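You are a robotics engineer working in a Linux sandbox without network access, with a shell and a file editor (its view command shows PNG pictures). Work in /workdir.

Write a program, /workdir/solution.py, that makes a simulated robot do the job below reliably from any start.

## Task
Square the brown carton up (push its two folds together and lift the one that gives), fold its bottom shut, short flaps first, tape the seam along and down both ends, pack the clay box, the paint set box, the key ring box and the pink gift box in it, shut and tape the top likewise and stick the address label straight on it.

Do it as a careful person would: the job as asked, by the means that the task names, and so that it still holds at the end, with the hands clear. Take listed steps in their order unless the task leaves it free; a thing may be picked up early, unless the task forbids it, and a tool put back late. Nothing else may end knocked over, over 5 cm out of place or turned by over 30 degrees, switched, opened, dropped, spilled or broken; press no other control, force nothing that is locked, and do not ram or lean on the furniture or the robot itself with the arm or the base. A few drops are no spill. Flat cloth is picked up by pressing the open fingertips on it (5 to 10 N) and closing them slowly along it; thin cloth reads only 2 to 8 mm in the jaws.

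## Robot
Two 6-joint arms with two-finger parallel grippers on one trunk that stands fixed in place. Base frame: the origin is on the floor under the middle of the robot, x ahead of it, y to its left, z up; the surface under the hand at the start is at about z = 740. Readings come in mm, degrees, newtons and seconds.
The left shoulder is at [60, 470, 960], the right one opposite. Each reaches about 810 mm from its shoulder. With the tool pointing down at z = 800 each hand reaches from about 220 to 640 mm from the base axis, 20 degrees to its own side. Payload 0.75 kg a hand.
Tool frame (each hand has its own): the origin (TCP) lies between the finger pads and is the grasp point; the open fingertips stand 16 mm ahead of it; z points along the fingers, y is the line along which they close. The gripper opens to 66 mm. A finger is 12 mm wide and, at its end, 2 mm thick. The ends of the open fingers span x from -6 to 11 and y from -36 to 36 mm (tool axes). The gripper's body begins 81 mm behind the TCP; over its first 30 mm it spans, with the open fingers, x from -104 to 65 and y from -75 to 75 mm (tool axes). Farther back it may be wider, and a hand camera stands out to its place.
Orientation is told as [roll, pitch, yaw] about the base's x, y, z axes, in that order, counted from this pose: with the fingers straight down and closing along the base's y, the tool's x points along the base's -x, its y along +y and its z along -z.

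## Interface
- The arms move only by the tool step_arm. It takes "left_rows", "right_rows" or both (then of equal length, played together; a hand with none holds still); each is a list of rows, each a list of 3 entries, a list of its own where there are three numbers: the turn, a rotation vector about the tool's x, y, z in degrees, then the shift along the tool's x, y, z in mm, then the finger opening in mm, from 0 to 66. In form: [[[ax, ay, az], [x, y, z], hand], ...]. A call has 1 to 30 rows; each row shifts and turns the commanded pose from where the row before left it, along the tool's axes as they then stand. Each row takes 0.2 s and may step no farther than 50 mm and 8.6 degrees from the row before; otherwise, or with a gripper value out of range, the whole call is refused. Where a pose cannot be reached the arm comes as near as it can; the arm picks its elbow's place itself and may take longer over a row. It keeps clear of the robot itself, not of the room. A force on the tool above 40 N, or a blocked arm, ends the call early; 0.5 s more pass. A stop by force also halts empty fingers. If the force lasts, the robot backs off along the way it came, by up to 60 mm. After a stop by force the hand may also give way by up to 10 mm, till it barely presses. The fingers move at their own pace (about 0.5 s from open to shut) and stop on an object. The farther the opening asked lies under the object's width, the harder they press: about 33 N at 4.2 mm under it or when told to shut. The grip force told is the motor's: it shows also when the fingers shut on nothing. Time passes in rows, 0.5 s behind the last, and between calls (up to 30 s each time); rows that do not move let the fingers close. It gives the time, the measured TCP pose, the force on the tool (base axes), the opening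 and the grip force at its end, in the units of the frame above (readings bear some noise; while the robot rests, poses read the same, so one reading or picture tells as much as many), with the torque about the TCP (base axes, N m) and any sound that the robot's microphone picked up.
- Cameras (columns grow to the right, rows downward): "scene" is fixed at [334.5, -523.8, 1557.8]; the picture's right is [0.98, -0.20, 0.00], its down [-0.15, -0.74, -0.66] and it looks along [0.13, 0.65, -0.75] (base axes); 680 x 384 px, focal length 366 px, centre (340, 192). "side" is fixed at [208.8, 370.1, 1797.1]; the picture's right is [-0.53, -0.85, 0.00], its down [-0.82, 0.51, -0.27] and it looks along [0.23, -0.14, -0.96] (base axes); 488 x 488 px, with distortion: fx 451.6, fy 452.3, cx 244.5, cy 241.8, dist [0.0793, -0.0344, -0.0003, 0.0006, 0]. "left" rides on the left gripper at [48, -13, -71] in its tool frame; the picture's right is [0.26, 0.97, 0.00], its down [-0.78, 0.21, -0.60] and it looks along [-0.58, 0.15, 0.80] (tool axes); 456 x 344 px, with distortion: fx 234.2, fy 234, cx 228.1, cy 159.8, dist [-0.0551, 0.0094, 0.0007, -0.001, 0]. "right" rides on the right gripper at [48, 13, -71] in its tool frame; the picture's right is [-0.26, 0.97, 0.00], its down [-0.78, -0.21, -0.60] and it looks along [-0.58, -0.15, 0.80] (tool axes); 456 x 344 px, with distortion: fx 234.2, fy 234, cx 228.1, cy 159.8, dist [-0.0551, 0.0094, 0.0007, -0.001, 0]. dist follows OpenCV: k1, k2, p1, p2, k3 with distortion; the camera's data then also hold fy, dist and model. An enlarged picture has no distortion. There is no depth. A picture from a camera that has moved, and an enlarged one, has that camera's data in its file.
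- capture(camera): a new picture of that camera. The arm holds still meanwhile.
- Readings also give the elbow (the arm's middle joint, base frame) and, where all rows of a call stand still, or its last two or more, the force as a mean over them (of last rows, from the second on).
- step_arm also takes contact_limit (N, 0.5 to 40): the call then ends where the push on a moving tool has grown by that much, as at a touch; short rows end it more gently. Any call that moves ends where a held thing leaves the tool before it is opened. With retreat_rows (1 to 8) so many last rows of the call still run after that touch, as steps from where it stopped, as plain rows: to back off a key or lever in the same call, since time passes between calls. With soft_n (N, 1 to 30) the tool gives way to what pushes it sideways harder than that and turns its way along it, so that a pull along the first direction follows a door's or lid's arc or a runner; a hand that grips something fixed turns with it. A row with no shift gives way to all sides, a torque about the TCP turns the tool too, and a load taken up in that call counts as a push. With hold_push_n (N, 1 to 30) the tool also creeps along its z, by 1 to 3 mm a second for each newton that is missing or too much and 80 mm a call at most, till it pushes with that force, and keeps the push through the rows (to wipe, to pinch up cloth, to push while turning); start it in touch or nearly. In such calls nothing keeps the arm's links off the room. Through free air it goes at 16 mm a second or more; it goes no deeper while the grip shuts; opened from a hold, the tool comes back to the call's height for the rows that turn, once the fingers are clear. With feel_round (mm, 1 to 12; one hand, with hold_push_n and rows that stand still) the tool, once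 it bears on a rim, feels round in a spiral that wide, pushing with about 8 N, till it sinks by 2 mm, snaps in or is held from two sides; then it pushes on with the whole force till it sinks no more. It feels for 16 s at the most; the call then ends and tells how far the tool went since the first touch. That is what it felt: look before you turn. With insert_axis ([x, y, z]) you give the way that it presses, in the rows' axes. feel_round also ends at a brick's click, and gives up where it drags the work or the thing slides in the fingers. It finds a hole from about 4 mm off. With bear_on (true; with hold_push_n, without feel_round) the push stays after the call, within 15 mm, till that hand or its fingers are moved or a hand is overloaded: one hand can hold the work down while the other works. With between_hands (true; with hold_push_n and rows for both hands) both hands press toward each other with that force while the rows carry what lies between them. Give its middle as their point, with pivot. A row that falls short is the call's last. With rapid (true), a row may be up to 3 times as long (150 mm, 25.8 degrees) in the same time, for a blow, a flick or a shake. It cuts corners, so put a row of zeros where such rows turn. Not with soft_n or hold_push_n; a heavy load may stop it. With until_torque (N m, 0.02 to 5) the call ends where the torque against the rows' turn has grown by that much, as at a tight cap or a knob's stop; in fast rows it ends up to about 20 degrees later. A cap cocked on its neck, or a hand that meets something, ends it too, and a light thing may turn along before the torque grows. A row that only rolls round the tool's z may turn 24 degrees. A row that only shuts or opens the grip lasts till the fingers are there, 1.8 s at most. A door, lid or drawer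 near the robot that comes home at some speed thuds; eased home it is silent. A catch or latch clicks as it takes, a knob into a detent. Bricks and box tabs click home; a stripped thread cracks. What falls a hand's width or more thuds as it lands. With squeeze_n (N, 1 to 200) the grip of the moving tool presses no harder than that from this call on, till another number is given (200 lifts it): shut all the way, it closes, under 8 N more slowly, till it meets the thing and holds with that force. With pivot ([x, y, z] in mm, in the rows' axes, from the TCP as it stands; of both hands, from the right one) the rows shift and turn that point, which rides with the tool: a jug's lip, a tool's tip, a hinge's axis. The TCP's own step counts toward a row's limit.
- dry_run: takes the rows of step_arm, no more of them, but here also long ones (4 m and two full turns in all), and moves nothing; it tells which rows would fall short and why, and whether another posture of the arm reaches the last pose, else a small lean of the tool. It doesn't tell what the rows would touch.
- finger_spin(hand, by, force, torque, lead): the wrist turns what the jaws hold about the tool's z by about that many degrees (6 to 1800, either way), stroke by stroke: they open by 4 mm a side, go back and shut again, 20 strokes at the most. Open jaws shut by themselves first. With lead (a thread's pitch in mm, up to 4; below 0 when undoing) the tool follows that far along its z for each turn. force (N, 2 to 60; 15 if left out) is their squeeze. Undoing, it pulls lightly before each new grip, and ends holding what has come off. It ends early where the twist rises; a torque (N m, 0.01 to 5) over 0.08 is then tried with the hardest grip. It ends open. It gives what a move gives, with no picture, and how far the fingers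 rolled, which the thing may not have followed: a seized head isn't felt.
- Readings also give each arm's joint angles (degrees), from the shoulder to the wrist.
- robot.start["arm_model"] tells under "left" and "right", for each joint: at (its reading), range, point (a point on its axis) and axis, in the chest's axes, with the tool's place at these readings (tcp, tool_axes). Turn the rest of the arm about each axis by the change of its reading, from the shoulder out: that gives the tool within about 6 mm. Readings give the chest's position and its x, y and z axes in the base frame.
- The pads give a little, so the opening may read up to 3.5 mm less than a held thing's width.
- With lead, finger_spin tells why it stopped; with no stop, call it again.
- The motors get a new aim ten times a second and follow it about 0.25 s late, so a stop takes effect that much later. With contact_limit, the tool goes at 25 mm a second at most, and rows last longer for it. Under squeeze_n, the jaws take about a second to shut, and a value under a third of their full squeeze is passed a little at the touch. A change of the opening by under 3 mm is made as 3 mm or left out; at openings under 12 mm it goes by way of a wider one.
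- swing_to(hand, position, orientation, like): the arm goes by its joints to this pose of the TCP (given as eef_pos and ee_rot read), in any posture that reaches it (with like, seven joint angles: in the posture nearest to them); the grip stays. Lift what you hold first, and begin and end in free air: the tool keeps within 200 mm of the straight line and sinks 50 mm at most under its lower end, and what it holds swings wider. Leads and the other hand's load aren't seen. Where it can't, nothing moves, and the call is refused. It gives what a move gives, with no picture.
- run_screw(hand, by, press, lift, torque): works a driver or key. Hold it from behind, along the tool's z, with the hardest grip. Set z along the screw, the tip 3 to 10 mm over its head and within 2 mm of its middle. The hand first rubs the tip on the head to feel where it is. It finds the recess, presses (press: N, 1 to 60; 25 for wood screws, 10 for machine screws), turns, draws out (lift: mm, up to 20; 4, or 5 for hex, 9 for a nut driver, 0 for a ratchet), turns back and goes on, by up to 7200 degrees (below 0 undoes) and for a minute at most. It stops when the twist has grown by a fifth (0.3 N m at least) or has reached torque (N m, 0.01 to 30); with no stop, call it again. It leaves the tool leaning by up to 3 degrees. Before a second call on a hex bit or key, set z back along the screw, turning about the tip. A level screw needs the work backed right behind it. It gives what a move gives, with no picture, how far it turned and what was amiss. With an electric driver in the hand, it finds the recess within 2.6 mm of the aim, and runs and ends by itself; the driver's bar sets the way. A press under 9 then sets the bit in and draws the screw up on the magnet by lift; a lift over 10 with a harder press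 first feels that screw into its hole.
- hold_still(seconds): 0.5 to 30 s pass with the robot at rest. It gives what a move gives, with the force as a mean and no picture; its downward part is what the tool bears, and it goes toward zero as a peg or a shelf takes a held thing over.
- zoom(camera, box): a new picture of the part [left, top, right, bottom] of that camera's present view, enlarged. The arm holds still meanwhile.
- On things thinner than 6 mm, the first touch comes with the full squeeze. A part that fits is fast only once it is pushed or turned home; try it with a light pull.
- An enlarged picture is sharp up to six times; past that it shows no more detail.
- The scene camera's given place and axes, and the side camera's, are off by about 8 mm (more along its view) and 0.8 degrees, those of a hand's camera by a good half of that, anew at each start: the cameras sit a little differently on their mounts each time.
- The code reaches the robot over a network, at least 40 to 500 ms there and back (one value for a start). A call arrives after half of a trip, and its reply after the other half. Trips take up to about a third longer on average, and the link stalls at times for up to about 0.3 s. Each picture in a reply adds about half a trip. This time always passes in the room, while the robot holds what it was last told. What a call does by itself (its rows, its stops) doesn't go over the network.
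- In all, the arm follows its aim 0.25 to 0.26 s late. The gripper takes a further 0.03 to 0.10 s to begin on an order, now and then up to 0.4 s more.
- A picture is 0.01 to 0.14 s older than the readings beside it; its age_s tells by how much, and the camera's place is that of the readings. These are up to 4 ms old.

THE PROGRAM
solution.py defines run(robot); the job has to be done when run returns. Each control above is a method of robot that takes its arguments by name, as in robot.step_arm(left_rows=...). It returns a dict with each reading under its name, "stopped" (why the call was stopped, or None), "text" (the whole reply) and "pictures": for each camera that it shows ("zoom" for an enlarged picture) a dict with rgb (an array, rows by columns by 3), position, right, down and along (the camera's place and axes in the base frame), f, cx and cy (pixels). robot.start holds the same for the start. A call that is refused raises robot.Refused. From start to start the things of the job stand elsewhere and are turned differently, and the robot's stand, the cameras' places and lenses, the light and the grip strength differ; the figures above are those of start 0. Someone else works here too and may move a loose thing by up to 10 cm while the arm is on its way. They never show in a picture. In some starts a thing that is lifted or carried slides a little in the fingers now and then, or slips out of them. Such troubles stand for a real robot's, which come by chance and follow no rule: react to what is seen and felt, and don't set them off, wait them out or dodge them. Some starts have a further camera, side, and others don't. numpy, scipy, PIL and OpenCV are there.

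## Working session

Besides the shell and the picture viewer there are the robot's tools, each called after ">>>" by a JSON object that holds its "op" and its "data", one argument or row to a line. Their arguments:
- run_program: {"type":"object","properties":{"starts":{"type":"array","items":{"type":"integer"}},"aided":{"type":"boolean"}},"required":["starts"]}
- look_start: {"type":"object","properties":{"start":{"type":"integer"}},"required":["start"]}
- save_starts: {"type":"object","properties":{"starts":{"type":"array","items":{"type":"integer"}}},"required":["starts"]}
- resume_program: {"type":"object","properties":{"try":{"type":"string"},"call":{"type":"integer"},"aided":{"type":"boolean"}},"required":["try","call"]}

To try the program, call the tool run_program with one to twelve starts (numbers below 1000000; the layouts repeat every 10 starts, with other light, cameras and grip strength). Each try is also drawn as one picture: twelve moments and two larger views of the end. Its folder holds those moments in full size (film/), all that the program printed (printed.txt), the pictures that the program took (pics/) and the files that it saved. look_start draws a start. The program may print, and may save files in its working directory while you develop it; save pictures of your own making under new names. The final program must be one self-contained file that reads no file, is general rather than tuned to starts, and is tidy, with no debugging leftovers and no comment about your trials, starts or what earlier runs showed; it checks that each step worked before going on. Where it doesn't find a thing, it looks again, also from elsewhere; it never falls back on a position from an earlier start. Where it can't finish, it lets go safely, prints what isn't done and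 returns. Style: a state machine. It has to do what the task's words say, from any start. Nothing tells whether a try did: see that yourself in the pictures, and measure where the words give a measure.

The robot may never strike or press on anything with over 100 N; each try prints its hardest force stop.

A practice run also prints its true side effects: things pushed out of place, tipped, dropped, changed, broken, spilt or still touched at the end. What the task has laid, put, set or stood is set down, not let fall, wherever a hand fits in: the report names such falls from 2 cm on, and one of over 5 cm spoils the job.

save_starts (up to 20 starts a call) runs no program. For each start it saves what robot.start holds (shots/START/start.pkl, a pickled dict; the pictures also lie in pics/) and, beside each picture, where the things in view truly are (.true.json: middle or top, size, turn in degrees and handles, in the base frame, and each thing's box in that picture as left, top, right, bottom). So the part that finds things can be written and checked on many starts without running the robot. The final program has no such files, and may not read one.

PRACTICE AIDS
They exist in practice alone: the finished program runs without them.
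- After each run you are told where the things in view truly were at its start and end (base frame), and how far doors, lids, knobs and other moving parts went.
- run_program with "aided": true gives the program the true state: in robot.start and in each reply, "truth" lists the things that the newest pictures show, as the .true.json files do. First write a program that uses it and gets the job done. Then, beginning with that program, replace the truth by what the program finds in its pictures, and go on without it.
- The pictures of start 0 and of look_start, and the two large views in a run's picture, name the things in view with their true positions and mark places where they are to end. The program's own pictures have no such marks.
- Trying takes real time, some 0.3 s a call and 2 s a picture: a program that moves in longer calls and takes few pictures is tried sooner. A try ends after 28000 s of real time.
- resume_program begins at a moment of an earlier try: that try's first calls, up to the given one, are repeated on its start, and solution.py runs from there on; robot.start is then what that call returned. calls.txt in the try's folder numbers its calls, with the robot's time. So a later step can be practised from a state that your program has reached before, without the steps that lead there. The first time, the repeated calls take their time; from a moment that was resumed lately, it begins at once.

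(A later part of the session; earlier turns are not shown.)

>>> {"op": "run_program", "data": {
  "starts": [99,120,110,111,112,113,114,115,116,117,118,119]
}}

```text
start 99: the program ran to its end; ended at 1134 s after 584 calls; force stops 0; side effects: none; picture: runs/122_start99/film.png
truly, at the start (base frame, mm): brown carton middle [430.0, 100.0, 742.0], turned -90.0 degrees; clay box middle [344.0, 476.0, 765.0], turned 67.0 degrees; brown carton inside top [385.0, 100.0, 818.0], turned -90.0 degrees; paint set box middle [415.0, 441.0, 763.0], turned 60.0 degrees; key ring box middle [487.0, 406.0, 761.0], turned 70.0 degrees; pink gift box middle [559.0, 370.0, 767.0], turned 57.0 degrees; address label middle [469.0, -250.0, 815.0], turned -90.0 degrees; brown carton back bottom flap middle [341.0, -50.0, 751.0], turned to 0.0 degrees (shut 90.0, open 0.0); brown carton front bottom flap middle [341.0, 100.0, 742.0], turned to 0.0 degrees (shut 90.0, open 0.0); brown carton left bottom flap middle [345.0, 135.0, 748.0], turned to 0.0 degrees (shut 90.0, open 0.0); order ware board middle [449.0, 419.0, 744.0], turned 64.0 degrees; brown carton back wall middle [430.0, -50.0, 751.0], turned to 178.0 degrees (shut 90.0, open 0.0); brown carton left wall middle [430.0, 135.0, 748.0], turned to 2.0 degrees (shut 90.0, open 0.0); brown carton back top flap middle [519.0, -50.0, 751.0], turned to 0.0 degrees (shut 90.0, open 0.0); brown carton front top flap middle [519.0, 100.0, 742.0], turned to 0.0 degrees (shut 90.0, open 0.0); brown carton left top flap middle [515.0, 135.0, 748.0], turned to 0.0 degrees (shut 90.0, open 0.0)
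truly, at the end (base frame, mm): brown carton middle [369.0, -95.0, 792.0], turned 139.0 degrees; clay box middle [439.0, -11.0, 763.0], turned -41.0 degrees; brown carton inside top [419.0, -36.0, 748.0], turned 139.0 degrees; paint set box middle [395.0, -60.0, 761.0], turned -41.0 degrees; key ring box middle [396.0, -56.0, 787.0], turned 139.0 degrees; pink gift box middle [430.0, -10.0, 797.0], turned 49.0 degrees; address label middle [408.0, -50.0, 845.0], turned -130.0 degrees; brown carton front top flap middle [394.0, -66.0, 843.0], turned to 90.5 degrees (shut 90.0, open 0.0); brown carton back top flap middle [439.0, -3.0, 843.0], turned to 90.6 degrees (shut 90.0, open 0.0); brown carton left top flap middle [472.0, -84.0, 833.0], turned to 99.7 degrees (shut 90.0, open 0.0); brown carton right top flap middle [361.0, 15.0, 832.0], turned to 100.8 degrees (shut 90.0, open 0.0); brown carton left wall middle [501.0, -107.0, 792.0], turned to 87.5 degrees (shut 90.0, open 0.0); brown carton back wall middle [464.0, 26.0, 792.0], turned to 92.5 degrees (shut 90.0, open 0.0); brown carton right wall middle [332.0, 39.0, 792.0], turned to 87.5 degrees (shut 90.0, open 0.0); brown carton front bottom flap middle [394.0, -66.0, 742.0], turned to 90.0 degrees (shut 90.0, open 0.0); brown carton left bottom flap middle [471.0, -83.0, 745.0], turned to 89.7 degrees (shut 90.0, open 0.0)
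truly, parts that move: brown carton back bottom flap turns from 90 (shut) to 0 (open) degrees: 0 at the start, -3.3 to 90.9 on the way, 90 at the end; brown carton front bottom flap turns from 90 (shut) to 0 (open) degrees: 0 at the start, 0 to 91 on the way, 90 at the end; brown carton left bottom flap turns from 90 (shut) to 0 (open) degrees: 0 at the start, -0.3 to 172 on the way, 89.7 at the end; brown carton back wall turns from 90 (shut) to 0 (open) degrees: 178 at the start, 71.6 to 178 on the way, 92.5 at the end; brown carton left wall turns from 90 (shut) to 0 (open) degrees: 2 at the start, 2 to 108.4 on the way, 87.5 at the end; brown carton back top flap turns from 90 (shut) to 0 (open) degrees: 0 at the start, -113.9 to 90.7 on the way, 90.6 at the end; brown carton front top flap turns from 90 (shut) to 0 (open) degrees: 0 at the start, -121.2 to 90.8 on the way, 90.5 at the end; brown carton left top flap turns from 90 (shut) to 0 (open) degrees: 0 at the start, 0 to 172 on the way, 99.7 at the end
fetch_gun: stopped in row 13 (right hand): the held thing left the tool; the commanded pose is now the measured one
All done.

start 120: the program ran to its end; ended at 1189 s after 572 calls; force stops 0; side effects: none; picture: runs/122_start120/film.png
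truly, at the start (base frame, mm): brown carton middle [430.0, 100.0, 742.0], turned -90.0 degrees; clay box middle [523.0, 544.0, 765.0], turned 8.0 degrees; brown carton inside top [385.0, 100.0, 818.0], turned -90.0 degrees; paint set box middle [530.0, 464.0, 763.0], turned 1.0 degrees; key ring box middle [538.0, 384.0, 761.0], turned 11.0 degrees; pink gift box middle [546.0, 305.0, 767.0], turned -2.0 degrees; address label middle [469.0, -250.0, 815.0], turned -90.0 degrees; brown carton back bottom flap middle [341.0, -50.0, 751.0], turned to 0.0 degrees (shut 90.0, open 0.0); brown carton front bottom flap middle [341.0, 100.0, 742.0], turned to 0.0 degrees (shut 90.0, open 0.0); brown carton left bottom flap middle [345.0, 135.0, 748.0], turned to 0.0 degrees (shut 90.0, open 0.0); brown carton back wall middle [430.0, -50.0, 751.0], turned to 178.0 degrees (shut 90.0, open 0.0); brown carton left wall middle [430.0, 135.0, 748.0], turned to 2.0 degrees (shut 90.0, open 0.0); brown carton back top flap middle [519.0, -50.0, 751.0], turned to 0.0 degrees (shut 90.0, open 0.0); brown carton front top flap middle [519.0, 100.0, 742.0], turned to 0.0 degrees (shut 90.0, open 0.0); brown carton left top flap middle [515.0, 135.0, 748.0], turned to 0.0 degrees (shut 90.0, open 0.0); order ware board middle [529.0, 424.0, 744.0], turned 5.0 degrees
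truly, at the end (base frame, mm): brown carton middle [369.0, -88.0, 792.0], turned 140.0 degrees; clay box middle [436.0, -2.0, 763.0], turned -40.0 degrees; brown carton inside top [419.0, -29.0, 748.0], turned 140.0 degrees; paint set box middle [395.0, -54.0, 761.0], turned -41.0 degrees; key ring box middle [400.0, -47.0, 787.0], turned -42.0 degrees; pink gift box middle [436.0, -6.0, 797.0], turned -41.0 degrees; address label middle [407.0, -43.0, 845.0], turned -131.0 degrees; brown carton front top flap middle [394.0, -59.0, 843.0], turned to 90.5 degrees (shut 90.0, open 0.0); brown carton back top flap middle [439.0, 4.0, 843.0], turned to 90.6 degrees (shut 90.0, open 0.0); brown carton left top flap middle [472.0, -77.0, 831.0], turned to 101.7 degrees (shut 90.0, open 0.0); brown carton right top flap middle [360.0, 22.0, 831.0], turned to 102.8 degrees (shut 90.0, open 0.0); brown carton left wall middle [501.0, -100.0, 792.0], turned to 87.5 degrees (shut 90.0, open 0.0); brown carton back wall middle [464.0, 33.0, 792.0], turned to 92.5 degrees (shut 90.0, open 0.0); brown carton right wall middle [331.0, 45.0, 792.0], turned to 87.5 degrees (shut 90.0, open 0.0); brown carton front bottom flap middle [394.0, -59.0, 742.0], turned to 90.0 degrees (shut 90.0, open 0.0); brown carton left bottom flap middle [471.0, -76.0, 745.0], turned to 89.7 degrees (shut 90.0, open 0.0)
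truly, parts that move: brown carton back bottom flap turns from 90 (shut) to 0 (open) degrees: 0 at the start, -2.2 to 90.7 on the way, 90 at the end; brown carton front bottom flap turns from 90 (shut) to 0 (open) degrees: 0 at the start, -1.9 to 90.7 on the way, 90 at the end; brown carton left bottom flap turns from 90 (shut) to 0 (open) degrees: 0 at the start, -1.4 to 172 on the way, 89.7 at the end; brown carton back wall turns from 90 (shut) to 0 (open) degrees: 178 at the start, 71.1 to 178 on the way, 92.5 at the end; brown carton left wall turns from 90 (shut) to 0 (open) degrees: 2 at the start, 2 to 108.9 on the way, 87.5 at the end; brown carton back top flap turns from 90 (shut) to 0 (open) degrees: 0 at the start, -113.2 to 90.7 on the way, 90.6 at the end; brown carton front top flap turns from 90 (shut) to 0 (open) degrees: 0 at the start, -118.7 to 90.7 on the way, 90.5 at the end; brown carton left top flap turns from 90 (shut) to 0 (open) degrees: 0 at the start, 0 to 172 on the way, 101.7 at the end
All done.

start 110: the program ran to its end; ended at 1160 s after 560 calls; force stops 0; side effects: none; picture: runs/122_start110/film.png
truly, at the start (base frame, mm): brown carton middle [430.0, 100.0, 742.0], turned -90.0 degrees; clay box middle [523.0, 544.0, 765.0], turned 8.0 degrees; brown carton inside top [385.0, 100.0, 818.0], turned -90.0 degrees; paint set box middle [530.0, 464.0, 763.0], turned 1.0 degrees; key ring box middle [538.0, 384.0, 761.0], turned 11.0 degrees; pink gift box middle [546.0, 305.0, 767.0], turned -2.0 degrees; address label middle [469.0, -250.0, 815.0], turned -90.0 degrees; brown carton back bottom flap middle [341.0, -50.0, 751.0], turned to 0.0 degrees (shut 90.0, open 0.0); brown carton back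 wall middle [430.0, -50.0, 751.0], turned to 178.0 degrees (shut 90.0, open 0.0); order ware board middle [529.0, 424.0, 744.0], turned 5.0 degrees; brown carton front bottom flap middle [341.0, 100.0, 742.0], turned to 0.0 degrees (shut 90.0, open 0.0); brown carton back top flap middle [519.0, -50.0, 751.0], turned to 0.0 degrees (shut 90.0, open 0.0); brown carton left bottom flap middle [345.0, 135.0, 748.0], turned to 0.0 degrees (shut 90.0, open 0.0); brown carton left wall middle [430.0, 135.0, 748.0], turned to 2.0 degrees (shut 90.0, open 0.0); brown carton front top flap middle [519.0, 100.0, 742.0], turned to 0.0 degrees (shut 90.0, open 0.0); label feeder middle [495.0, -250.0, 777.0], turned -90.0 degrees
truly, at the end (base frame, mm): brown carton middle [371.0, -90.0, 792.0], turned 140.0 degrees; clay box middle [440.0, -1.0, 763.0], turned -42.0 degrees; brown carton inside top [420.0, -32.0, 748.0], turned 140.0 degrees; paint set box middle [396.0, -55.0, 761.0], turned -41.0 degrees; key ring box middle [399.0, -45.0, 787.0], turned 139.0 degrees; pink gift box middle [436.0, -7.0, 797.0], turned -38.0 degrees; address label middle [409.0, -44.0, 845.0], turned -130.0 degrees; brown carton front top flap middle [395.0, -61.0, 843.0], turned to 90.5 degrees (shut 90.0, open 0.0); brown carton back top flap middle [441.0, 2.0, 843.0], turned to 90.6 degrees (shut 90.0, open 0.0); brown carton left top flap middle [474.0, -79.0, 832.0], turned to 101.5 degrees (shut 90.0, open 0.0); brown carton right top flap middle [362.0, 20.0, 831.0], turned to 103.0 degrees (shut 90.0, open 0.0); brown carton left wall middle [503.0, -102.0, 792.0], turned to 87.5 degrees (shut 90.0, open 0.0); brown carton back wall middle [465.0, 31.0, 792.0], turned to 92.5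 degrees (shut 90.0, open 0.0); brown carton right wall middle [333.0, 43.0, 792.0], turned to 87.5 degrees (shut 90.0, open 0.0); brown carton front bottom flap middle [395.0, -61.0, 742.0], turned to 90.0 degrees (shut 90.0, open 0.0); brown carton left bottom flap middle [473.0, -79.0, 745.0], turned to 89.7 degrees (shut 90.0, open 0.0)
truly, parts that move: brown carton back bottom flap turns from 90 (shut) to 0 (open) degrees: 0 at the start, -2.2 to 90.8 on the way, 90 at the end; brown carton back wall turns from 90 (shut) to 0 (open) degrees: 178 at the start, 71.2 to 178 on the way, 92.5 at the end; brown carton front bottom flap turns from 90 (shut) to 0 (open) degrees: 0 at the start, 0 to 90.8 on the way, 90 at the end; brown carton back top flap turns from 90 (shut) to 0 (open) degrees: 0 at the start, -116.7 to 90.8 on the way, 90.6 at the end; brown carton left bottom flap turns from 90 (shut) to 0 (open) degrees: 0 at the start, 0 to 172 on the way, 89.7 at the end; brown carton left wall turns from 90 (shut) to 0 (open) degrees: 2 at the start, 2 to 108.8 on the way, 87.5 at the end; brown carton front top flap turns from 90 (shut) to 0 (open) degrees: 0 at the start, -118 to 90.7 on the way, 90.5 at the end; door lever turns from 0 (shut) to 40 (open) degrees: -0 at the start, -0 to -0 on the way, -0 at the end
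All done.

start 111: the program ran to its end; ended at 1182 s after 597 calls; force stops 0; side effects: none; picture: runs/122_start111/film.png
truly, at the start (base frame, mm): brown carton middle [430.0, 100.0, 742.0], turned -90.0 degrees; clay box middle [464.0, 557.0, 765.0], turned -4.0 degrees; brown carton inside top [385.0, 100.0, 818.0], turned -90.0 degrees; paint set box middle [453.0, 478.0, 763.0], turned -11.0 degrees; key ring box middle [443.0, 399.0, 761.0], turned -1.0 degrees; pink gift box middle [433.0, 319.0, 767.0], turned -14.0 degrees; address label middle [469.0, -250.0, 815.0], turned -90.0 degrees; brown carton back bottom flap middle [341.0, -50.0, 751.0], turned to 0.0 degrees (shut 90.0, open 0.0); brown carton front bottom flap middle [341.0, 100.0, 742.0], turned to 0.0 degrees (shut 90.0, open 0.0); brown carton back wall middle [430.0, -50.0, 751.0], turned to 178.0 degrees (shut 90.0, open 0.0); brown carton left bottom flap middle [345.0, 135.0, 748.0], turned to 0.0 degrees (shut 90.0, open 0.0); brown carton left wall middle [430.0, 135.0, 748.0], turned to 2.0 degrees (shut 90.0, open 0.0); brown carton back top flap middle [519.0, -50.0, 751.0], turned to 0.0 degrees (shut 90.0, open 0.0); brown carton front top flap middle [519.0, 100.0, 742.0], turned to 0.0 degrees (shut 90.0, open 0.0); brown carton left top flap middle [515.0, 135.0, 748.0], turned to 0.0 degrees (shut 90.0, open 0.0); order ware board middle [443.0, 439.0, 744.0], turned -7.0 degrees
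truly, at the end (base frame, mm): brown carton middle [375.0, -92.0, 792.0], turned 139.0 degrees; clay box middle [445.0, -8.0, 763.0], turned -41.0 degrees; brown carton inside top [425.0, -33.0, 748.0], turned 139.0 degrees; paint set box middle [406.0, -59.0, 761.0], turned -41.0 degrees; key ring box middle [405.0, -53.0, 787.0], turned -41.0 degrees; pink gift box middle [442.0, -10.0, 797.0], turned -41.0 degrees; address label middle [412.0, -49.0, 845.0], turned -131.0 degrees; brown carton front top flap middle [400.0, -63.0, 843.0], turned to 90.4 degrees (shut 90.0, open 0.0); brown carton back top flap middle [445.0, 0.0, 843.0], turned to 90.6 degrees (shut 90.0, open 0.0); brown carton left top flap middle [478.0, -81.0, 832.0], turned to 101.4 degrees (shut 90.0, open 0.0); brown carton right top flap middle [367.0, 18.0, 832.0], turned to 101.4 degrees (shut 90.0, open 0.0); brown carton left wall middle [507.0, -104.0, 792.0], turned to 87.5 degrees (shut 90.0, open 0.0); brown carton back wall middle [470.0, 29.0, 792.0], turned to 92.5 degrees (shut 90.0, open 0.0); brown carton right wall middle [338.0, 42.0, 792.0], turned to 87.5 degrees (shut 90.0, open 0.0); brown carton front bottom flap middle [400.0, -63.0, 742.0], turned to 90.0 degrees (shut 90.0, open 0.0); brown carton left bottom flap middle [477.0, -81.0, 745.0], turned to 89.7 degrees (shut 90.0, open 0.0)
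truly, parts that move: brown carton back bottom flap turns from 90 (shut) to 0 (open) degrees: 0 at the start, -2.2 to 90.7 on the way, 90 at the end; brown carton front bottom flap turns from 90 (shut) to 0 (open) degrees: 0 at the start, -1.5 to 90.7 on the way, 90 at the end; brown carton back wall turns from 90 (shut) to 0 (open) degrees: 178 at the start, 70.6 to 178 on the way, 92.5 at the end; brown carton left bottom flap turns from 90 (shut) to 0 (open) degrees: 0 at the start, -0.7 to 172 on the way, 89.7 at the end; brown carton left wall turns from 90 (shut) to 0 (open) degrees: 2 at the start, 2 to 109.4 on the way, 87.5 at the end; brown carton back top flap turns from 90 (shut) to 0 (open) degrees: 0 at the start, -111.7 to 90.7 on the way, 90.6 at the end; brown carton front top flap turns from 90 (shut) to 0 (open) degrees: 0 at the start, -118.4 to 90.7 on the way, 90.4 at the end; brown carton left top flap turns from 90 (shut) to 0 (open) degrees: 0 at the start, 0 to 172 on the way, 101.4 at the end
fetch_gun: stopped in row 8 (right hand): the held thing left the tool; the commanded pose is now the measured one
All done.

start 112: the program ran to its end; ended at 1075 s after 570 calls; force stops 0; side effects: none; picture: runs/122_start112/film.png
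truly, at the start (base frame, mm): brown carton middle [448.0, 87.0, 742.0], turned -97.0 degrees; clay box middle [449.0, 291.0, 765.0], turned 175.0 degrees; brown carton inside top [404.0, 92.0, 818.0], turned -97.0 degrees; paint set box middle [460.0, 370.0, 763.0], turned 168.0 degrees; key ring box middle [471.0, 449.0, 761.0], turned 178.0 degrees; pink gift box middle [482.0, 528.0, 767.0], turned 165.0 degrees; address label middle [481.0, -255.0, 815.0], turned -96.0 degrees; brown carton back bottom flap middle [342.0, -51.0, 751.0], turned to 0.0 degrees (shut 90.0, open 0.0); brown carton back wall middle [430.0, -62.0, 751.0], turned to 178.0 degrees (shut 90.0, open 0.0); brown carton front bottom flap middle [360.0, 98.0, 742.0], turned to 0.0 degrees (shut 90.0, open 0.0); brown carton back top flap middle [518.0, -73.0, 751.0], turned to 0.0 degrees (shut 90.0, open 0.0); brown carton left bottom flap middle [368.0, 132.0, 748.0], turned to 0.0 degrees (shut 90.0, open 0.0); brown carton left wall middle [452.0, 122.0, 748.0], turned to 2.0 degrees (shut 90.0, open 0.0); order ware board middle [471.0, 409.0, 744.0], turned 172.0 degrees; brown carton front top flap middle [536.0, 76.0, 742.0], turned to 0.0 degrees (shut 90.0, open 0.0); brown carton left top flap middle [537.0, 111.0, 748.0], turned to 0.0 degrees (shut 90.0, open 0.0)
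truly, at the end (base frame, mm): brown carton middle [371.0, -93.0, 792.0], turned 140.0 degrees; clay box middle [443.0, -9.0, 763.0], turned 140.0 degrees; brown carton inside top [420.0, -34.0, 748.0], turned 140.0 degrees; paint set box middle [400.0, -57.0, 761.0], turned 142.0 degrees; key ring box middle [400.0, -51.0, 787.0], turned 140.0 degrees; pink gift box middle [436.0, -12.0, 797.0], turned 141.0 degrees; address label middle [410.0, -49.0, 845.0], turned -130.0 degrees; brown carton front top flap middle [395.0, -64.0, 843.0], turned to 90.5 degrees (shut 90.0, open 0.0); brown carton back top flap middle [440.0, -1.0, 843.0], turned to 90.7 degrees (shut 90.0, open 0.0); brown carton left top flap middle [474.0, -81.0, 831.0], turned to 101.9 degrees (shut 90.0, open 0.0); brown carton right top flap middle [361.0, 17.0, 830.0], turned to 103.6 degrees (shut 90.0, open 0.0); brown carton left wall middle [503.0, -104.0, 792.0], turned to 87.5 degrees (shut 90.0, open 0.0); brown carton back wall middle [464.0, 29.0, 792.0], turned to 92.5 degrees (shut 90.0, open 0.0); brown carton front bottom flap middle [395.0, -64.0, 742.0], turned to 90.0 degrees (shut 90.0, open 0.0); brown carton right wall middle [331.0, 39.0, 792.0], turned to 87.5 degrees (shut 90.0, open 0.0); brown carton left bottom flap middle [473.0, -80.0, 745.0], turned to 89.7 degrees (shut 90.0, open 0.0)
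truly, parts that move: brown carton back bottom flap turns from 90 (shut) to 0 (open) degrees: 0 at the start, -1.6 to 90.7 on the way, 90 at the end; brown carton back wall turns from 90 (shut) to 0 (open) degrees: 178 at the start, 71.8 to 178 on the way, 92.5 at the end; brown carton front bottom flap turns from 90 (shut) to 0 (open) degrees: 0 at the start, -4.1 to 90.7 on the way, 90 at the end; brown carton back top flap turns from 90 (shut) to 0 (open) degrees: 0 at the start, -112.2 to 90.8 on the way, 90.7 at the end; brown carton left bottom flap turns from 90 (shut) to 0 (open) degrees: 0 at the start, -0.2 to 172 on the way, 89.7 at the end; brown carton left wall turns from 90 (shut) to 0 (open) degrees: 2 at the start, 2 to 108.2 on the way, 87.5 at the end; brown carton front top flap turns from 90 (shut) to 0 (open) degrees: 0 at the start, -119.2 to 90.7 on the way, 90.5 at the end; brown carton left top flap turns from 90 (shut) to 0 (open) degrees: 0 at the start, 0 to 172 on the way, 101.9 at the end
All done.

start 113: the program ran to its end; ended at 1218 s after 585 calls; force stops 0; side effects: none; picture: runs/122_start113/film.png
truly, at the start (base frame, mm): brown carton middle [460.0, 106.0, 742.0], turned -106.0 degrees; clay box middle [466.0, 301.0, 765.0], turned -167.0 degrees; brown carton inside top [417.0, 118.0, 818.0], turned -106.0 degrees; paint set box middle [453.0, 380.0, 763.0], turned -174.0 degrees; key ring box middle [439.0, 458.0, 761.0], turned -164.0 degrees; pink gift box middle [425.0, 537.0, 767.0], turned -177.0 degrees; address label middle [423.0, -260.0, 815.0], turned -94.0 degrees; order ware board middle [450.0, 420.0, 744.0], turned -170.0 degrees; brown carton back bottom flap middle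 [334.0, -15.0, 751.0], turned to 0.0 degrees (shut 90.0, open 0.0); brown carton back wall middle [420.0, -39.0, 751.0], turned to 178.0 degrees (shut 90.0, open 0.0); brown carton front bottom flap middle [374.0, 129.0, 742.0], turned to 0.0 degrees (shut 90.0, open 0.0); brown carton left bottom flap middle [387.0, 162.0, 748.0], turned to 0.0 degrees (shut 90.0, open 0.0); door lever middle [89.0, 671.0, 1021.0], turned to -0.0 degrees (shut 0.0, open 40.0); brown carton back top flap middle [505.0, -63.0, 751.0], turned to 0.0 degrees (shut 90.0, open 0.0); brown carton left wall middle [469.0, 139.0, 748.0], turned to 2.0 degrees (shut 90.0, open 0.0); label feeder middle [449.0, -262.0, 777.0], turned -94.0 degrees
truly, at the end (base frame, mm): brown carton middle [373.0, -103.0, 792.0], turned 140.0 degrees; clay box middle [445.0, -19.0, 763.0], turned 138.0 degrees; brown carton inside top [422.0, -45.0, 748.0], turned 140.0 degrees; paint set box middle [398.0, -65.0, 761.0], turned 140.0 degrees; key ring box middle [399.0, -61.0, 787.0], turned 140.0 degrees; pink gift box middle [435.0, -19.0, 797.0], turned 139.0 degrees; address label middle [410.0, -56.0, 845.0], turned -130.0 degrees; brown carton front top flap middle [397.0, -74.0, 843.0], turned to 90.4 degrees (shut 90.0, open 0.0); brown carton back top flap middle [443.0, -11.0, 843.0], turned to 90.6 degrees (shut 90.0, open 0.0); brown carton left top flap middle [476.0, -92.0, 831.0], turned to 102.0 degrees (shut 90.0, open 0.0); brown carton right top flap middle [364.0, 7.0, 830.0], turned to 103.2 degrees (shut 90.0, open 0.0); brown carton left wall middle [505.0, -115.0, 792.0], turned to 87.6 degrees (shut 90.0, open 0.0); brown carton back wall middle [468.0, 18.0, 792.0], turned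 to 92.4 degrees (shut 90.0, open 0.0); brown carton right wall middle [335.0, 30.0, 792.0], turned to 87.6 degrees (shut 90.0, open 0.0); brown carton front bottom flap middle [397.0, -74.0, 742.0], turned to 90.0 degrees (shut 90.0, open 0.0); brown carton left bottom flap middle [475.0, -92.0, 745.0], turned to 89.7 degrees (shut 90.0, open 0.0)
truly, parts that move: brown carton back bottom flap turns from 90 (shut) to 0 (open) degrees: 0 at the start, -2.7 to 90.7 on the way, 90 at the end; brown carton back wall turns from 90 (shut) to 0 (open) degrees: 178 at the start, 71.7 to 178 on the way, 92.4 at the end; brown carton front bottom flap turns from 90 (shut) to 0 (open) degrees: 0 at the start, -1.5 to 90.7 on the way, 90 at the end; brown carton left bottom flap turns from 90 (shut) to 0 (open) degrees: 0 at the start, -0.8 to 172 on the way, 89.7 at the end; door lever turns from 0 (shut) to 40 (open) degrees: -0 at the start, -0 to -0 on the way, -0 at the end; brown carton back top flap turns from 90 (shut) to 0 (open) degrees: 0 at the start, -112.2 to 90.8 on the way, 90.6 at the end; brown carton left wall turns from 90 (shut) to 0 (open) degrees: 2 at the start, 2 to 108.3 on the way, 87.6 at the end; brown carton left top flap turns from 90 (shut) to 0 (open) degrees: 0 at the start, 0 to 172 on the way, 102 at the end
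All done.

start 114: the program ran to its end; ended at 1179 s after 545 calls; force stops 0; side effects: none; picture: runs/122_start114/film.png
truly, at the start (base frame, mm): brown carton middle [430.0, 100.0, 742.0], turned -90.0 degrees; clay box middle [341.0, 411.0, 765.0], turned 112.0 degrees; brown carton inside top [385.0, 100.0, 818.0], turned -90.0 degrees; paint set box middle [416.0, 436.0, 763.0], turned 105.0 degrees; key ring box middle [492.0, 461.0, 761.0], turned 115.0 degrees; pink gift box middle [568.0, 487.0, 767.0], turned 102.0 degrees; address label middle [469.0, -250.0, 815.0], turned -90.0 degrees; red tape gun middle [455.0, -405.0, 769.0], turned 0.0 degrees; order ware board middle [456.0, 444.0, 744.0], turned 109.0 degrees; orange t-shirt middle [694.0, -658.0, 772.0], its own corners (two of the hem, then the upper outer ends) [[690.0, -579.0, 741.0], [698.0, -651.0, 741.0], [596.0, -707.0, 741.0], [771.0, -603.0, 741.0]], the middle of its top edge [672.0, -742.0, 745.0], 21% lying open; brown carton left bottom flap middle [345.0, 135.0, 748.0], turned to 0.0 degrees (shut 90.0, open 0.0); brown carton left wall middle [430.0, 135.0, 748.0], turned to 2.0 degrees (shut 90.0, open 0.0); label feeder middle [495.0, -250.0, 777.0], turned -90.0 degrees; brown carton left top flap middle [515.0, 135.0, 748.0], turned to 0.0 degrees (shut 90.0, open 0.0); brown carton front bottom flap middle [341.0, 100.0, 742.0], turned to 0.0 degrees (shut 90.0, open 0.0); door lever middle [89.0, 671.0, 1021.0], turned to -0.0 degrees (shut 0.0, open 40.0)
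truly, at the end (base frame, mm): brown carton middle [374.0, -95.0, 792.0], turned 140.0 degrees; clay box middle [443.0, -12.0, 763.0], turned 140.0 degrees; brown carton inside top [423.0, -36.0, 748.0], turned 140.0 degrees; paint set box middle [397.0, -56.0, 761.0], turned 140.0 degrees; key ring box middle [401.0, -48.0, 787.0], turned 138.0 degrees; pink gift box middle [438.0, -15.0, 797.0], turned 52.0 degrees; address label middle [412.0, -49.0, 845.0], turned -129.0 degrees; brown carton front top flap middle [398.0, -65.0, 843.0], turned to 90.5 degrees (shut 90.0, open 0.0); brown carton back top flap middle [443.0, -2.0, 843.0], turned to 90.6 degrees (shut 90.0, open 0.0); brown carton left top flap middle [477.0, -82.0, 831.0], turned to 102.2 degrees (shut 90.0, open 0.0); brown carton right top flap middle [364.0, 15.0, 831.0], turned to 102.8 degrees (shut 90.0, open 0.0); brown carton left wall middle [507.0, -105.0, 792.0], turned to 87.5 degrees (shut 90.0, open 0.0); brown carton back wall middle [467.0, 28.0, 792.0], turned to 92.5 degrees (shut 90.0, open 0.0); brown carton front bottom flap middle [398.0, -65.0, 742.0], turned to 90.0 degrees (shut 90.0, open 0.0); brown carton left bottom flap middle [476.0, -82.0, 745.0], turned to 89.7 degrees (shut 90.0, open 0.0); brown carton right wall middle [335.0, 38.0, 792.0], turned to 87.5 degrees (shut 90.0, open 0.0)
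truly, parts that move: brown carton left bottom flap turns from 90 (shut) to 0 (open) degrees: 0 at the start, 0 to 172 on the way, 89.7 at the end; brown carton left wall turns from 90 (shut) to 0 (open) degrees: 2 at the start, 2 to 109.8 on the way, 87.5 at the end; brown carton left top flap turns from 90 (shut) to 0 (open) degrees: 0 at the start, 0 to 172 on the way, 102.2 at the end; brown carton front bottom flap turns from 90 (shut) to 0 (open) degrees: 0 at the start, -4.4 to 90.8 on the way, 90 at the end; door lever turns from 0 (shut) to 40 (open) degrees: -0 at the start, -0 to -0 on the way, -0 at the end; brown carton front top flap turns from 90 (shut) to 0 (open) degrees: 0 at the start, -117.5 to 90.7 on the way, 90.5 at the end; brown carton back bottom flap turns from 90 (shut) to 0 (open) degrees: 0 at the start, -2 to 90.7 on the way, 90 at the end; brown carton back wall turns from 90 (shut) to 0 (open) degrees: 178 at the start, 70.2 to 178 on the way, 92.5 at the end
All done.

start 115: the program ran to its end; ended at 1124 s after 596 calls; force stops 0; side effects: none; picture: runs/122_start115/film.png
truly, at the start (base frame, mm): brown carton middle [480.0, 100.0, 742.0], turned -90.0 degrees; clay box middle [461.0, 574.0, 765.0], turned 0.0 degrees; brown carton inside top [435.0, 100.0, 818.0], turned -90.0 degrees; paint set box middle [458.0, 494.0, 763.0], turned -7.0 degrees; key ring box middle [454.0, 414.0, 761.0], turned 3.0 degrees; pink gift box middle [451.0, 334.0, 767.0], turned -10.0 degrees; address label middle [519.0, -250.0, 815.0], turned -90.0 degrees; red tape gun middle [505.0, -405.0, 769.0], turned 0.0 degrees; order ware board middle [451.0, 454.0, 744.0], turned -3.0 degrees; door lever middle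 [139.0, 671.0, 1021.0], turned to -0.0 degrees (shut 0.0, open 40.0); orange t-shirt middle [744.0, -658.0, 772.0], its own corners (two of the hem, then the upper outer ends) [[740.0, -579.0, 741.0], [748.0, -651.0, 741.0], [646.0, -707.0, 741.0], [821.0, -603.0, 741.0]], the middle of its top edge [722.0, -742.0, 745.0], 21% lying open; label feeder middle [545.0, -250.0, 777.0], turned -90.0 degrees; brown carton left bottom flap middle [395.0, 135.0, 748.0], turned to 0.0 degrees (shut 90.0, open 0.0); brown carton left wall middle [480.0, 135.0, 748.0], turned to 2.0 degrees (shut 90.0, open 0.0); brown carton front bottom flap middle [391.0, 100.0, 742.0], turned to 0.0 degrees (shut 90.0, open 0.0)
truly, at the end (base frame, mm): brown carton middle [364.0, -59.0, 792.0], turned 142.0 degrees; clay box middle [430.0, 29.0, 763.0], turned -39.0 degrees; brown carton inside top [411.0, 1.0, 748.0], turned 142.0 degrees; paint set box middle [391.0, -22.0, 761.0], turned -39.0 degrees; key ring box middle [392.0, -17.0, 787.0], turned -39.0 degrees; pink gift box middle [427.0, 25.0, 797.0], turned -37.0 degrees; address label middle [396.0, -11.0, 845.0], turned -128.0 degrees; brown carton front top flap middle [387.0, -29.0, 843.0], turned to 90.4 degrees (shut 90.0, open 0.0); brown carton back top flap middle [430.0, 35.0, 843.0], turned to 90.5 degrees (shut 90.0, open 0.0); brown carton left top flap middle [466.0, -44.0, 833.0], turned to 99.2 degrees (shut 90.0, open 0.0); brown carton right top flap middle [351.0, 50.0, 833.0], turned to 99.6 degrees (shut 90.0, open 0.0); brown carton left wall middle [497.0, -66.0, 792.0], turned to 87.5 degrees (shut 90.0, open 0.0); brown carton back wall middle [454.0, 65.0, 792.0], turned to 92.5 degrees (shut 90.0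, open 0.0); brown carton right wall middle [321.0, 72.0, 792.0], turned to 87.5 degrees (shut 90.0, open 0.0); brown carton front bottom flap middle [387.0, -29.0, 742.0], turned to 90.0 degrees (shut 90.0, open 0.0); brown carton left bottom flap middle [466.0, -44.0, 745.0], turned to 89.7 degrees (shut 90.0, open 0.0)
truly, parts that move: door lever turns from 0 (shut) to 40 (open) degrees: -0 at the start, -0 to -0 on the way, -0 at the end; brown carton left bottom flap turns from 90 (shut) to 0 (open) degrees: 0 at the start, -1.4 to 172 on the way, 89.7 at the end; brown carton left wall turns from 90 (shut) to 0 (open) degrees: 2 at the start, 2 to 109.9 on the way, 87.5 at the end; brown carton front bottom flap turns from 90 (shut) to 0 (open) degrees: 0 at the start, -3.3 to 90.6 on the way, 90 at the end; brown carton left top flap turns from 90 (shut) to 0 (open) degrees: 0 at the start, 0 to 172 on the way, 99.2 at the end; brown carton front top flap turns from 90 (shut) to 0 (open) degrees: 0 at the start, -119.1 to 90.6 on the way, 90.4 at the end; brown carton back bottom flap turns from 90 (shut) to 0 (open) degrees: 0 at the start, -1.5 to 90.7 on the way, 90 at the end; brown carton back wall turns from 90 (shut) to 0 (open) degrees: 178 at the start, 70.1 to 178 on the way, 92.5 at the end
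square: the walls did not part
square: the walls did not part
All done.

start 116: the program ran to its end; ended at 1138 s after 566 calls; force stops 0; side effects: none; picture: runs/122_start116/film.png
truly, at the start (base frame, mm): brown carton middle [430.0, 100.0, 742.0], turned -90.0 degrees; clay box middle [434.0, 284.0, 765.0], turned 179.0 degrees; brown carton inside top [385.0, 100.0, 818.0], turned -90.0 degrees; paint set box middle [439.0, 364.0, 763.0], turned 172.0 degrees; key ring box middle [445.0, 444.0, 761.0], turned -178.0 degrees; pink gift box middle [451.0, 524.0, 767.0], turned 169.0 degrees; address label middle [469.0, -250.0, 815.0], turned -90.0 degrees; brown carton back bottom flap middle [341.0, -50.0, 751.0], turned to 0.0 degrees (shut 90.0, open 0.0); brown carton back wall middle [430.0, -50.0, 751.0], turned to 178.0 degrees (shut 90.0, open 0.0); brown carton front bottom flap middle [341.0, 100.0, 742.0], turned to 0.0 degrees (shut 90.0, open 0.0); brown carton left bottom flap middle [345.0, 135.0, 748.0], turned to 0.0 degrees (shut 90.0, open 0.0); brown carton left wall middle [430.0, 135.0, 748.0], turned to 2.0 degrees (shut 90.0, open 0.0); order ware board middle [447.0, 404.0, 744.0], turned 176.0 degrees; brown carton back top flap middle [519.0, -50.0, 751.0], turned to 0.0 degrees (shut 90.0, open 0.0); brown carton front top flap middle [519.0, 100.0, 742.0], turned to 0.0 degrees (shut 90.0, open 0.0); brown carton left top flap middle [515.0, 135.0, 748.0], turned to 0.0 degrees (shut 90.0, open 0.0)
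truly, at the end (base frame, mm): brown carton middle [379.0, -95.0, 792.0], turned 140.0 degrees; clay box middle [453.0, -13.0, 763.0], turned 141.0 degrees; brown carton inside top [428.0, -36.0, 748.0], turned 140.0 degrees; paint set box middle [407.0, -61.0, 761.0], turned 140.0 degrees; key ring box middle [409.0, -58.0, 787.0], turned 141.0 degrees; pink gift box middle [445.0, -14.0, 797.0], turned 141.0 degrees; address label middle [420.0, -53.0, 845.0], turned -130.0 degrees; brown carton front top flap middle [403.0, -66.0, 843.0], turned to 90.4 degrees (shut 90.0, open 0.0); brown carton back top flap middle [448.0, -3.0, 843.0], turned to 90.6 degrees (shut 90.0, open 0.0); brown carton left top flap middle [482.0, -83.0, 833.0], turned to 99.4 degrees (shut 90.0, open 0.0); brown carton right top flap middle [369.0, 14.0, 832.0], turned to 100.1 degrees (shut 90.0, open 0.0); brown carton left wall middle [512.0, -106.0, 792.0], turned to 87.5 degrees (shut 90.0, open 0.0); brown carton back wall middle [472.0, 27.0, 792.0], turned to 92.5 degrees (shut 90.0, open 0.0); brown carton front bottom flap middle [403.0, -66.0, 742.0], turned to 90.0 degrees (shut 90.0, open 0.0); brown carton right wall middle [340.0, 37.0, 792.0], turned to 87.5 degrees (shut 90.0, open 0.0); brown carton left bottom flap middle [481.0, -82.0, 745.0], turned to 89.7 degrees (shut 90.0, open 0.0)
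truly, parts that move: brown carton back bottom flap turns from 90 (shut) to 0 (open) degrees: 0 at the start, -1.9 to 90.7 on the way, 90 at the end; brown carton back wall turns from 90 (shut) to 0 (open) degrees: 178 at the start, 70.6 to 178 on the way, 92.5 at the end; brown carton front bottom flap turns from 90 (shut) to 0 (open) degrees: 0 at the start, -4.6 to 90.7 on the way, 90 at the end; brown carton left bottom flap turns from 90 (shut) to 0 (open) degrees: 0 at the start, 0 to 172 on the way, 89.7 at the end; brown carton left wall turns from 90 (shut) to 0 (open) degrees: 2 at the start, 2 to 109.4 on the way, 87.5 at the end; brown carton back top flap turns from 90 (shut) to 0 (open) degrees: 0 at the start, -113.8 to 90.7 on the way, 90.6 at the end; brown carton front top flap turns from 90 (shut) to 0 (open) degrees: 0 at the start, -119.6 to 90.6 on the way, 90.4 at the end; brown carton left top flap turns from 90 (shut) to 0 (open) degrees: 0 at the start, 0 to 172 on the way, 99.4 at the end
All done.

start 117: the program ran to its end; ended at 1137 s after 563 calls; force stops 0; side effects: none; picture: runs/122_start117/film.png
truly, at the start (base frame, mm): brown carton middle [449.0, 87.0, 742.0], turned -80.0 degrees; clay box middle [425.0, 521.0, 765.0], turned 31.0 degrees; brown carton inside top [405.0, 80.0, 818.0], turned -80.0 degrees; paint set box middle [463.0, 450.0, 763.0], turned 24.0 degrees; key ring box middle [502.0, 380.0, 761.0], turned 34.0 degrees; pink gift box middle [540.0, 310.0, 767.0], turned 21.0 degrees; address label middle [440.0, -253.0, 815.0], turned -91.0 degrees; brown carton front bottom flap middle [362.0, 72.0, 742.0], turned to 0.0 degrees (shut 90.0, open 0.0); brown carton left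 bottom flap middle [359.0, 107.0, 748.0], turned to 0.0 degrees (shut 90.0, open 0.0); brown carton back bottom flap middle [388.0, -76.0, 751.0], turned to 0.0 degrees (shut 90.0, open 0.0); brown carton left wall middle [443.0, 122.0, 748.0], turned to 2.0 degrees (shut 90.0, open 0.0); brown carton back wall middle [475.0, -60.0, 751.0], turned to 178.0 degrees (shut 90.0, open 0.0); brown carton left top flap middle [527.0, 137.0, 748.0], turned to 0.0 degrees (shut 90.0, open 0.0); brown carton front top flap middle [537.0, 103.0, 742.0], turned to 0.0 degrees (shut 90.0, open 0.0); brown carton back top flap middle [563.0, -45.0, 751.0], turned to 0.0 degrees (shut 90.0, open 0.0); order ware board middle [478.0, 413.0, 744.0], turned 28.0 degrees
truly, at the end (base frame, mm): brown carton middle [368.0, -92.0, 792.0], turned 140.0 degrees; brown carton inside top [418.0, -33.0, 748.0], turned 140.0 degrees; paint set box middle [394.0, -55.0, 761.0], turned -39.0 degrees; key ring box middle [396.0, -50.0, 787.0], turned -40.0 degrees; pink gift box middle [429.0, -8.0, 797.0], turned 51.0 degrees; address label middle [407.0, -50.0, 845.0], turned -131.0 degrees; brown carton front top flap middle [393.0, -63.0, 843.0], turned to 90.5 degrees (shut 90.0, open 0.0); brown carton back top flap middle [438.0, 0.0, 843.0], turned to 90.7 degrees (shut 90.0, open 0.0); brown carton left top flap middle [471.0, -80.0, 831.0], turned to 101.6 degrees (shut 90.0, open 0.0); brown carton right top flap middle [359.0, 18.0, 830.0], turned to 103.7 degrees (shut 90.0, open 0.0); brown carton left wall middle [501.0, -103.0, 792.0], turned to 87.5 degrees (shut 90.0, open 0.0); brown carton back wall middle [463.0, 29.0, 792.0], turned to 92.5 degrees (shut 90.0, open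 0.0); brown carton right wall middle [330.0, 41.0, 792.0], turned to 87.5 degrees (shut 90.0, open 0.0); brown carton front bottom flap middle [393.0, -63.0, 742.0], turned to 90.0 degrees (shut 90.0, open 0.0); brown carton left bottom flap middle [471.0, -80.0, 745.0], turned to 89.7 degrees (shut 90.0, open 0.0); brown carton back bottom flap middle [438.0, 0.0, 742.0], turned to 90.0 degrees (shut 90.0, open 0.0)
truly, parts that move: brown carton front bottom flap turns from 90 (shut) to 0 (open) degrees: 0 at the start, 0 to 90.8 on the way, 90 at the end; brown carton left bottom flap turns from 90 (shut) to 0 (open) degrees: 0 at the start, -0.4 to 172 on the way, 89.7 at the end; brown carton back bottom flap turns from 90 (shut) to 0 (open) degrees: 0 at the start, -4 to 90.8 on the way, 90 at the end; brown carton left wall turns from 90 (shut) to 0 (open) degrees: 2 at the start, 2 to 108.3 on the way, 87.5 at the end; brown carton back wall turns from 90 (shut) to 0 (open) degrees: 178 at the start, 71.7 to 178 on the way, 92.5 at the end; brown carton left top flap turns from 90 (shut) to 0 (open) degrees: 0 at the start, 0 to 172 on the way, 101.6 at the end; brown carton front top flap turns from 90 (shut) to 0 (open) degrees: 0 at the start, -118.6 to 90.7 on the way, 90.5 at the end; brown carton back top flap turns from 90 (shut) to 0 (open) degrees: 0 at the start, -114.1 to 90.8 on the way, 90.7 at the end
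All done.

start 118: the program ran to its end; ended at 1192 s after 623 calls; force stops 0; side effects: none; picture: runs/122_start118/film.png
truly, at the start (base frame, mm): brown carton middle [380.0, 100.0, 742.0], turned -90.0 degrees; clay box middle [383.0, 292.0, 765.0], turned 176.0 degrees; brown carton inside top [335.0, 100.0, 818.0], turned -90.0 degrees; paint set box middle [392.0, 372.0, 763.0], turned 169.0 degrees; key ring box middle [402.0, 451.0, 761.0], turned 179.0 degrees; pink gift box middle [412.0, 531.0, 767.0], turned 166.0 degrees; address label middle [419.0, -250.0, 815.0], turned -90.0 degrees; brown carton back wall middle [380.0, -50.0, 751.0], turned to 178.0 degrees (shut 90.0, open 0.0); brown carton back bottom flap middle [291.0, -50.0, 751.0], turned to 0.0 degrees (shut 90.0, open 0.0); brown carton front bottom flap middle [291.0, 100.0, 742.0], turned to 0.0 degrees (shut 90.0, open 0.0); order ware board middle [402.0, 411.0, 744.0], turned 173.0 degrees; brown carton left wall middle [380.0, 135.0, 748.0], turned to 2.0 degrees (shut 90.0, open 0.0); brown carton back top flap middle [469.0, -50.0, 751.0], turned to 0.0 degrees (shut 90.0, open 0.0); brown carton left bottom flap middle [295.0, 135.0, 748.0], turned to 0.0 degrees (shut 90.0, open 0.0); brown carton front top flap middle [469.0, 100.0, 742.0], turned to 0.0 degrees (shut 90.0, open 0.0); brown carton left top flap middle [465.0, 135.0, 748.0], turned to 0.0 degrees (shut 90.0, open 0.0)
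truly, at the end (base frame, mm): brown carton middle [369.0, -93.0, 792.0], turned 139.0 degrees; clay box middle [446.0, -9.0, 763.0], turned 139.0 degrees; brown carton inside top [419.0, -35.0, 748.0], turned 139.0 degrees; paint set box middle [404.0, -59.0, 761.0], turned 140.0 degrees; key ring box middle [399.0, -57.0, 787.0], turned 140.0 degrees; pink gift box middle [440.0, -12.0, 797.0], turned 139.0 degrees; address label middle [412.0, -47.0, 845.0], turned -130.0 degrees; brown carton front top flap middle [394.0, -64.0, 843.0], turned to 90.4 degrees (shut 90.0, open 0.0); brown carton back top flap middle [439.0, -1.0, 843.0], turned to 90.5 degrees (shut 90.0, open 0.0); brown carton left top flap middle [472.0, -82.0, 832.0], turned to 100.1 degrees (shut 90.0, open 0.0); brown carton right top flap middle [361.0, 17.0, 833.0], turned to 100.0 degrees (shut 90.0, open 0.0); brown carton left wall middle [502.0, -105.0, 792.0], turned to 87.4 degrees (shut 90.0, open 0.0); brown carton back wall middle [464.0, 28.0, 792.0], turned to 92.6 degrees (shut 90.0, open 0.0); brown carton right wall middle [332.0, 40.0, 792.0], turned to 87.4 degrees (shut 90.0, open 0.0); brown carton front bottom flap middle [394.0, -64.0, 742.0], turned to 90.0 degrees (shut 90.0, open 0.0); brown carton left bottom flap middle [472.0, -82.0, 745.0], turned to 89.7 degrees (shut 90.0, open 0.0)
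truly, parts that move: brown carton back wall turns from 90 (shut) to 0 (open) degrees: 178 at the start, 76.9 to 178 on the way, 92.6 at the end; brown carton back bottom flap turns from 90 (shut) to 0 (open) degrees: 0 at the start, -2.6 to 90.9 on the way, 90 at the end; brown carton front bottom flap turns from 90 (shut) to 0 (open) degrees: 0 at the start, -1.5 to 91 on the way, 90 at the end; brown carton left wall turns from 90 (shut) to 0 (open) degrees: 2 at the start, 2 to 103.1 on the way, 87.4 at the end; brown carton back top flap turns from 90 (shut) to 0 (open) degrees: 0 at the start, -109.5 to 90.6 on the way, 90.5 at the end; brown carton left bottom flap turns from 90 (shut) to 0 (open) degrees: 0 at the start, -0.5 to 172 on the way, 89.7 at the end; brown carton front top flap turns from 90 (shut) to 0 (open) degrees: 0 at the start, -121.7 to 90.6 on the way, 90.4 at the end; brown carton left top flap turns from 90 (shut) to 0 (open) degrees: 0 at the start, -0.2 to 172 on the way, 100.1 at the end
All done.

start 119: the program ran to its end; ended at 1416 s after 697 calls; force stops 0; side effects: none; picture: runs/122_start119/film.png
truly, at the start (base frame, mm): brown carton middle [430.0, 100.0, 742.0], turned -90.0 degrees; clay box middle [344.0, 476.0, 765.0], turned 67.0 degrees; brown carton inside top [385.0, 100.0, 818.0], turned -90.0 degrees; paint set box middle [415.0, 441.0, 763.0], turned 60.0 degrees; key ring box middle [487.0, 406.0, 761.0], turned 70.0 degrees; pink gift box middle [559.0, 371.0, 767.0], turned 57.0 degrees; address label middle [469.0, -250.0, 815.0], turned -90.0 degrees; brown carton back bottom flap middle [341.0, -50.0, 751.0], turned to 0.0 degrees (shut 90.0, open 0.0); brown carton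 front bottom flap middle [341.0, 100.0, 742.0], turned to 0.0 degrees (shut 90.0, open 0.0); brown carton left bottom flap middle [345.0, 135.0, 748.0], turned to 0.0 degrees (shut 90.0, open 0.0); brown carton back wall middle [430.0, -50.0, 751.0], turned to 178.0 degrees (shut 90.0, open 0.0); brown carton left wall middle [430.0, 135.0, 748.0], turned to 2.0 degrees (shut 90.0, open 0.0); order ware board middle [449.0, 419.0, 744.0], turned 64.0 degrees; brown carton back top flap middle [519.0, -50.0, 751.0], turned to 0.0 degrees (shut 90.0, open 0.0); brown carton front top flap middle [519.0, 100.0, 742.0], turned to 0.0 degrees (shut 90.0, open 0.0); brown carton left top flap middle [515.0, 135.0, 748.0], turned to 0.0 degrees (shut 90.0, open 0.0)
truly, at the end (base frame, mm): brown carton middle [372.0, -92.0, 792.0], turned 140.0 degrees; clay box middle [442.0, -8.0, 763.0], turned -41.0 degrees; brown carton inside top [421.0, -34.0, 748.0], turned 140.0 degrees; paint set box middle [401.0, -60.0, 761.0], turned -40.0 degrees; key ring box middle [399.0, -56.0, 787.0], turned 140.0 degrees; pink gift box middle [432.0, -8.0, 797.0], turned 50.0 degrees; address label middle [412.0, -47.0, 845.0], turned -130.0 degrees; brown carton front top flap middle [396.0, -63.0, 843.0], turned to 90.5 degrees (shut 90.0, open 0.0); brown carton back top flap middle [442.0, -1.0, 843.0], turned to 90.6 degrees (shut 90.0, open 0.0); brown carton left top flap middle [475.0, -81.0, 831.0], turned to 101.7 degrees (shut 90.0, open 0.0); brown carton right top flap middle [363.0, 18.0, 831.0], turned to 102.5 degrees (shut 90.0, open 0.0); brown carton left wall middle [504.0, -104.0, 792.0], turned to 87.5 degrees (shut 90.0, open 0.0); brown carton back wall middle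 [466.0, 28.0, 792.0], turned to 92.5 degrees (shut 90.0, open 0.0); brown carton front bottom flap middle [396.0, -63.0, 742.0], turned to 90.0 degrees (shut 90.0, open 0.0); brown carton left bottom flap middle [474.0, -81.0, 745.0], turned to 89.7 degrees (shut 90.0, open 0.0); brown carton right wall middle [334.0, 41.0, 792.0], turned to 87.5 degrees (shut 90.0, open 0.0)
truly, parts that move: brown carton back bottom flap turns from 90 (shut) to 0 (open) degrees: 0 at the start, -4 to 90.8 on the way, 90 at the end; brown carton front bottom flap turns from 90 (shut) to 0 (open) degrees: 0 at the start, 0 to 90.9 on the way, 90 at the end; brown carton left bottom flap turns from 90 (shut) to 0 (open) degrees: 0 at the start, -0.1 to 172 on the way, 89.7 at the end; brown carton back wall turns from 90 (shut) to 0 (open) degrees: 178 at the start, 69.8 to 178 on the way, 92.5 at the end; brown carton left wall turns from 90 (shut) to 0 (open) degrees: 2 at the start, 2 to 110.2 on the way, 87.5 at the end; brown carton back top flap turns from 90 (shut) to 0 (open) degrees: 0 at the start, -117.9 to 90.7 on the way, 90.6 at the end; brown carton front top flap turns from 90 (shut) to 0 (open) degrees: 0 at the start, -119.2 to 90.7 on the way, 90.5 at the end; brown carton left top flap turns from 90 (shut) to 0 (open) degrees: 0 at the start, 0 to 172 on the way, 101.7 at the end
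inspect_tape: the tape has gaps
All done.
```

```bash
cd /workdir; for d in runs/122_*; do echo $d $(ls $d/pics/*.png | wc -l) $(grep -cE "capture|zoom" $d/calls.txt) $(ls $d/pics/*.png | sed 's/.*\///; s/_.*//' | sort -n | tail -1); done; ls runs/122_start110/pics/*.png | sed 's/.*\///; s/.png//' | tr '\n' ' '; cat runs/122_start110/pics/$(ls runs/122_start110/pics | grep left.json | tail -1)
```

```text
runs/122_start110 145 141 614
runs/122_start111 151 147 651
runs/122_start112 146 142 624
runs/122_start113 147 143 640
runs/122_start114 144 140 601
runs/122_start115 150 146 651
runs/122_start116 144 140 619
runs/122_start117 146 142 616
runs/122_start118 164 160 678
runs/122_start119 164 160 754
runs/122_start120 149 145 626
runs/122_start99 152 148 639
000_left 000_right 000_scene 000_side 006_scene 007_side 008_zoom 009_zoom 012_left 014_left 017_left 019_left 022_left 024_left 026_left 029_left 031_left 036_right 038_right 041_right 043_right 046_right 048_right 050_right 053_right 055_right 061_left 063_left 065_left 068_left 073_right 075_right 078_right 082_left 084_right 085_zoom 086_zoom 095_left 097_right 098_zoom 099_zoom 122_left 124_right 125_zoom 126_zoom 139_left 142_right 143_zoom 144_zoom 152_left 154_right 155_zoom 156_zoom 166_left 168_right 169_zoom 170_zoom 181_left 182_zoom 183_zoom 188_right 201_left 227_left 231_left 281_right 283_left 285_right 286_zoom 288_zoom 289_zoom 290_zoom 292_left 294_right 296_left 298_right 299_zoom 300_zoom 318_left 322_right 323_zoom 324_zoom 332_left 335_right 336_zoom 337_zoom 340_left 343_left 357_left 358_zoom 359_zoom 361_left 364_left 367_left 379_left 380_zoom 381_zoom 383_left 386_left 388_left 391_left 404_left 405_zoom 406_zoom 408_left 411_left 414_left 428_left 429_zoom 430_zoom 432_left 434_left 436_right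 437_zoom 438_zoom 446_left 448_right 449_zoom 450_zoom 461_left 462_zoom 463_zoom 468_right 482_left 510_left 514_left 563_right 565_left 567_right 568_zoom 569_zoom 570_zoom 571_zoom 574_left 576_right 578_left 580_right 581_zoom 582_zoom 584_right 601_left 602_zoom 603_zoom 612_left 613_zoom 614_zoom {"position": [457.7, 95.2, 1181.6], "right": [-0.939, 0.344, -0.0013], "down": [0.3355, 0.915, -0.2243], "along": [-0.076, -0.211, -0.9745], "f": 234.2, "cx": 228.1, "cy": 159.8, "fy": 234.0, "dist": [-0.0551, 0.0094, 0.0007, -0.001, 0], "model": "radial", "age_s": 0.022}
```

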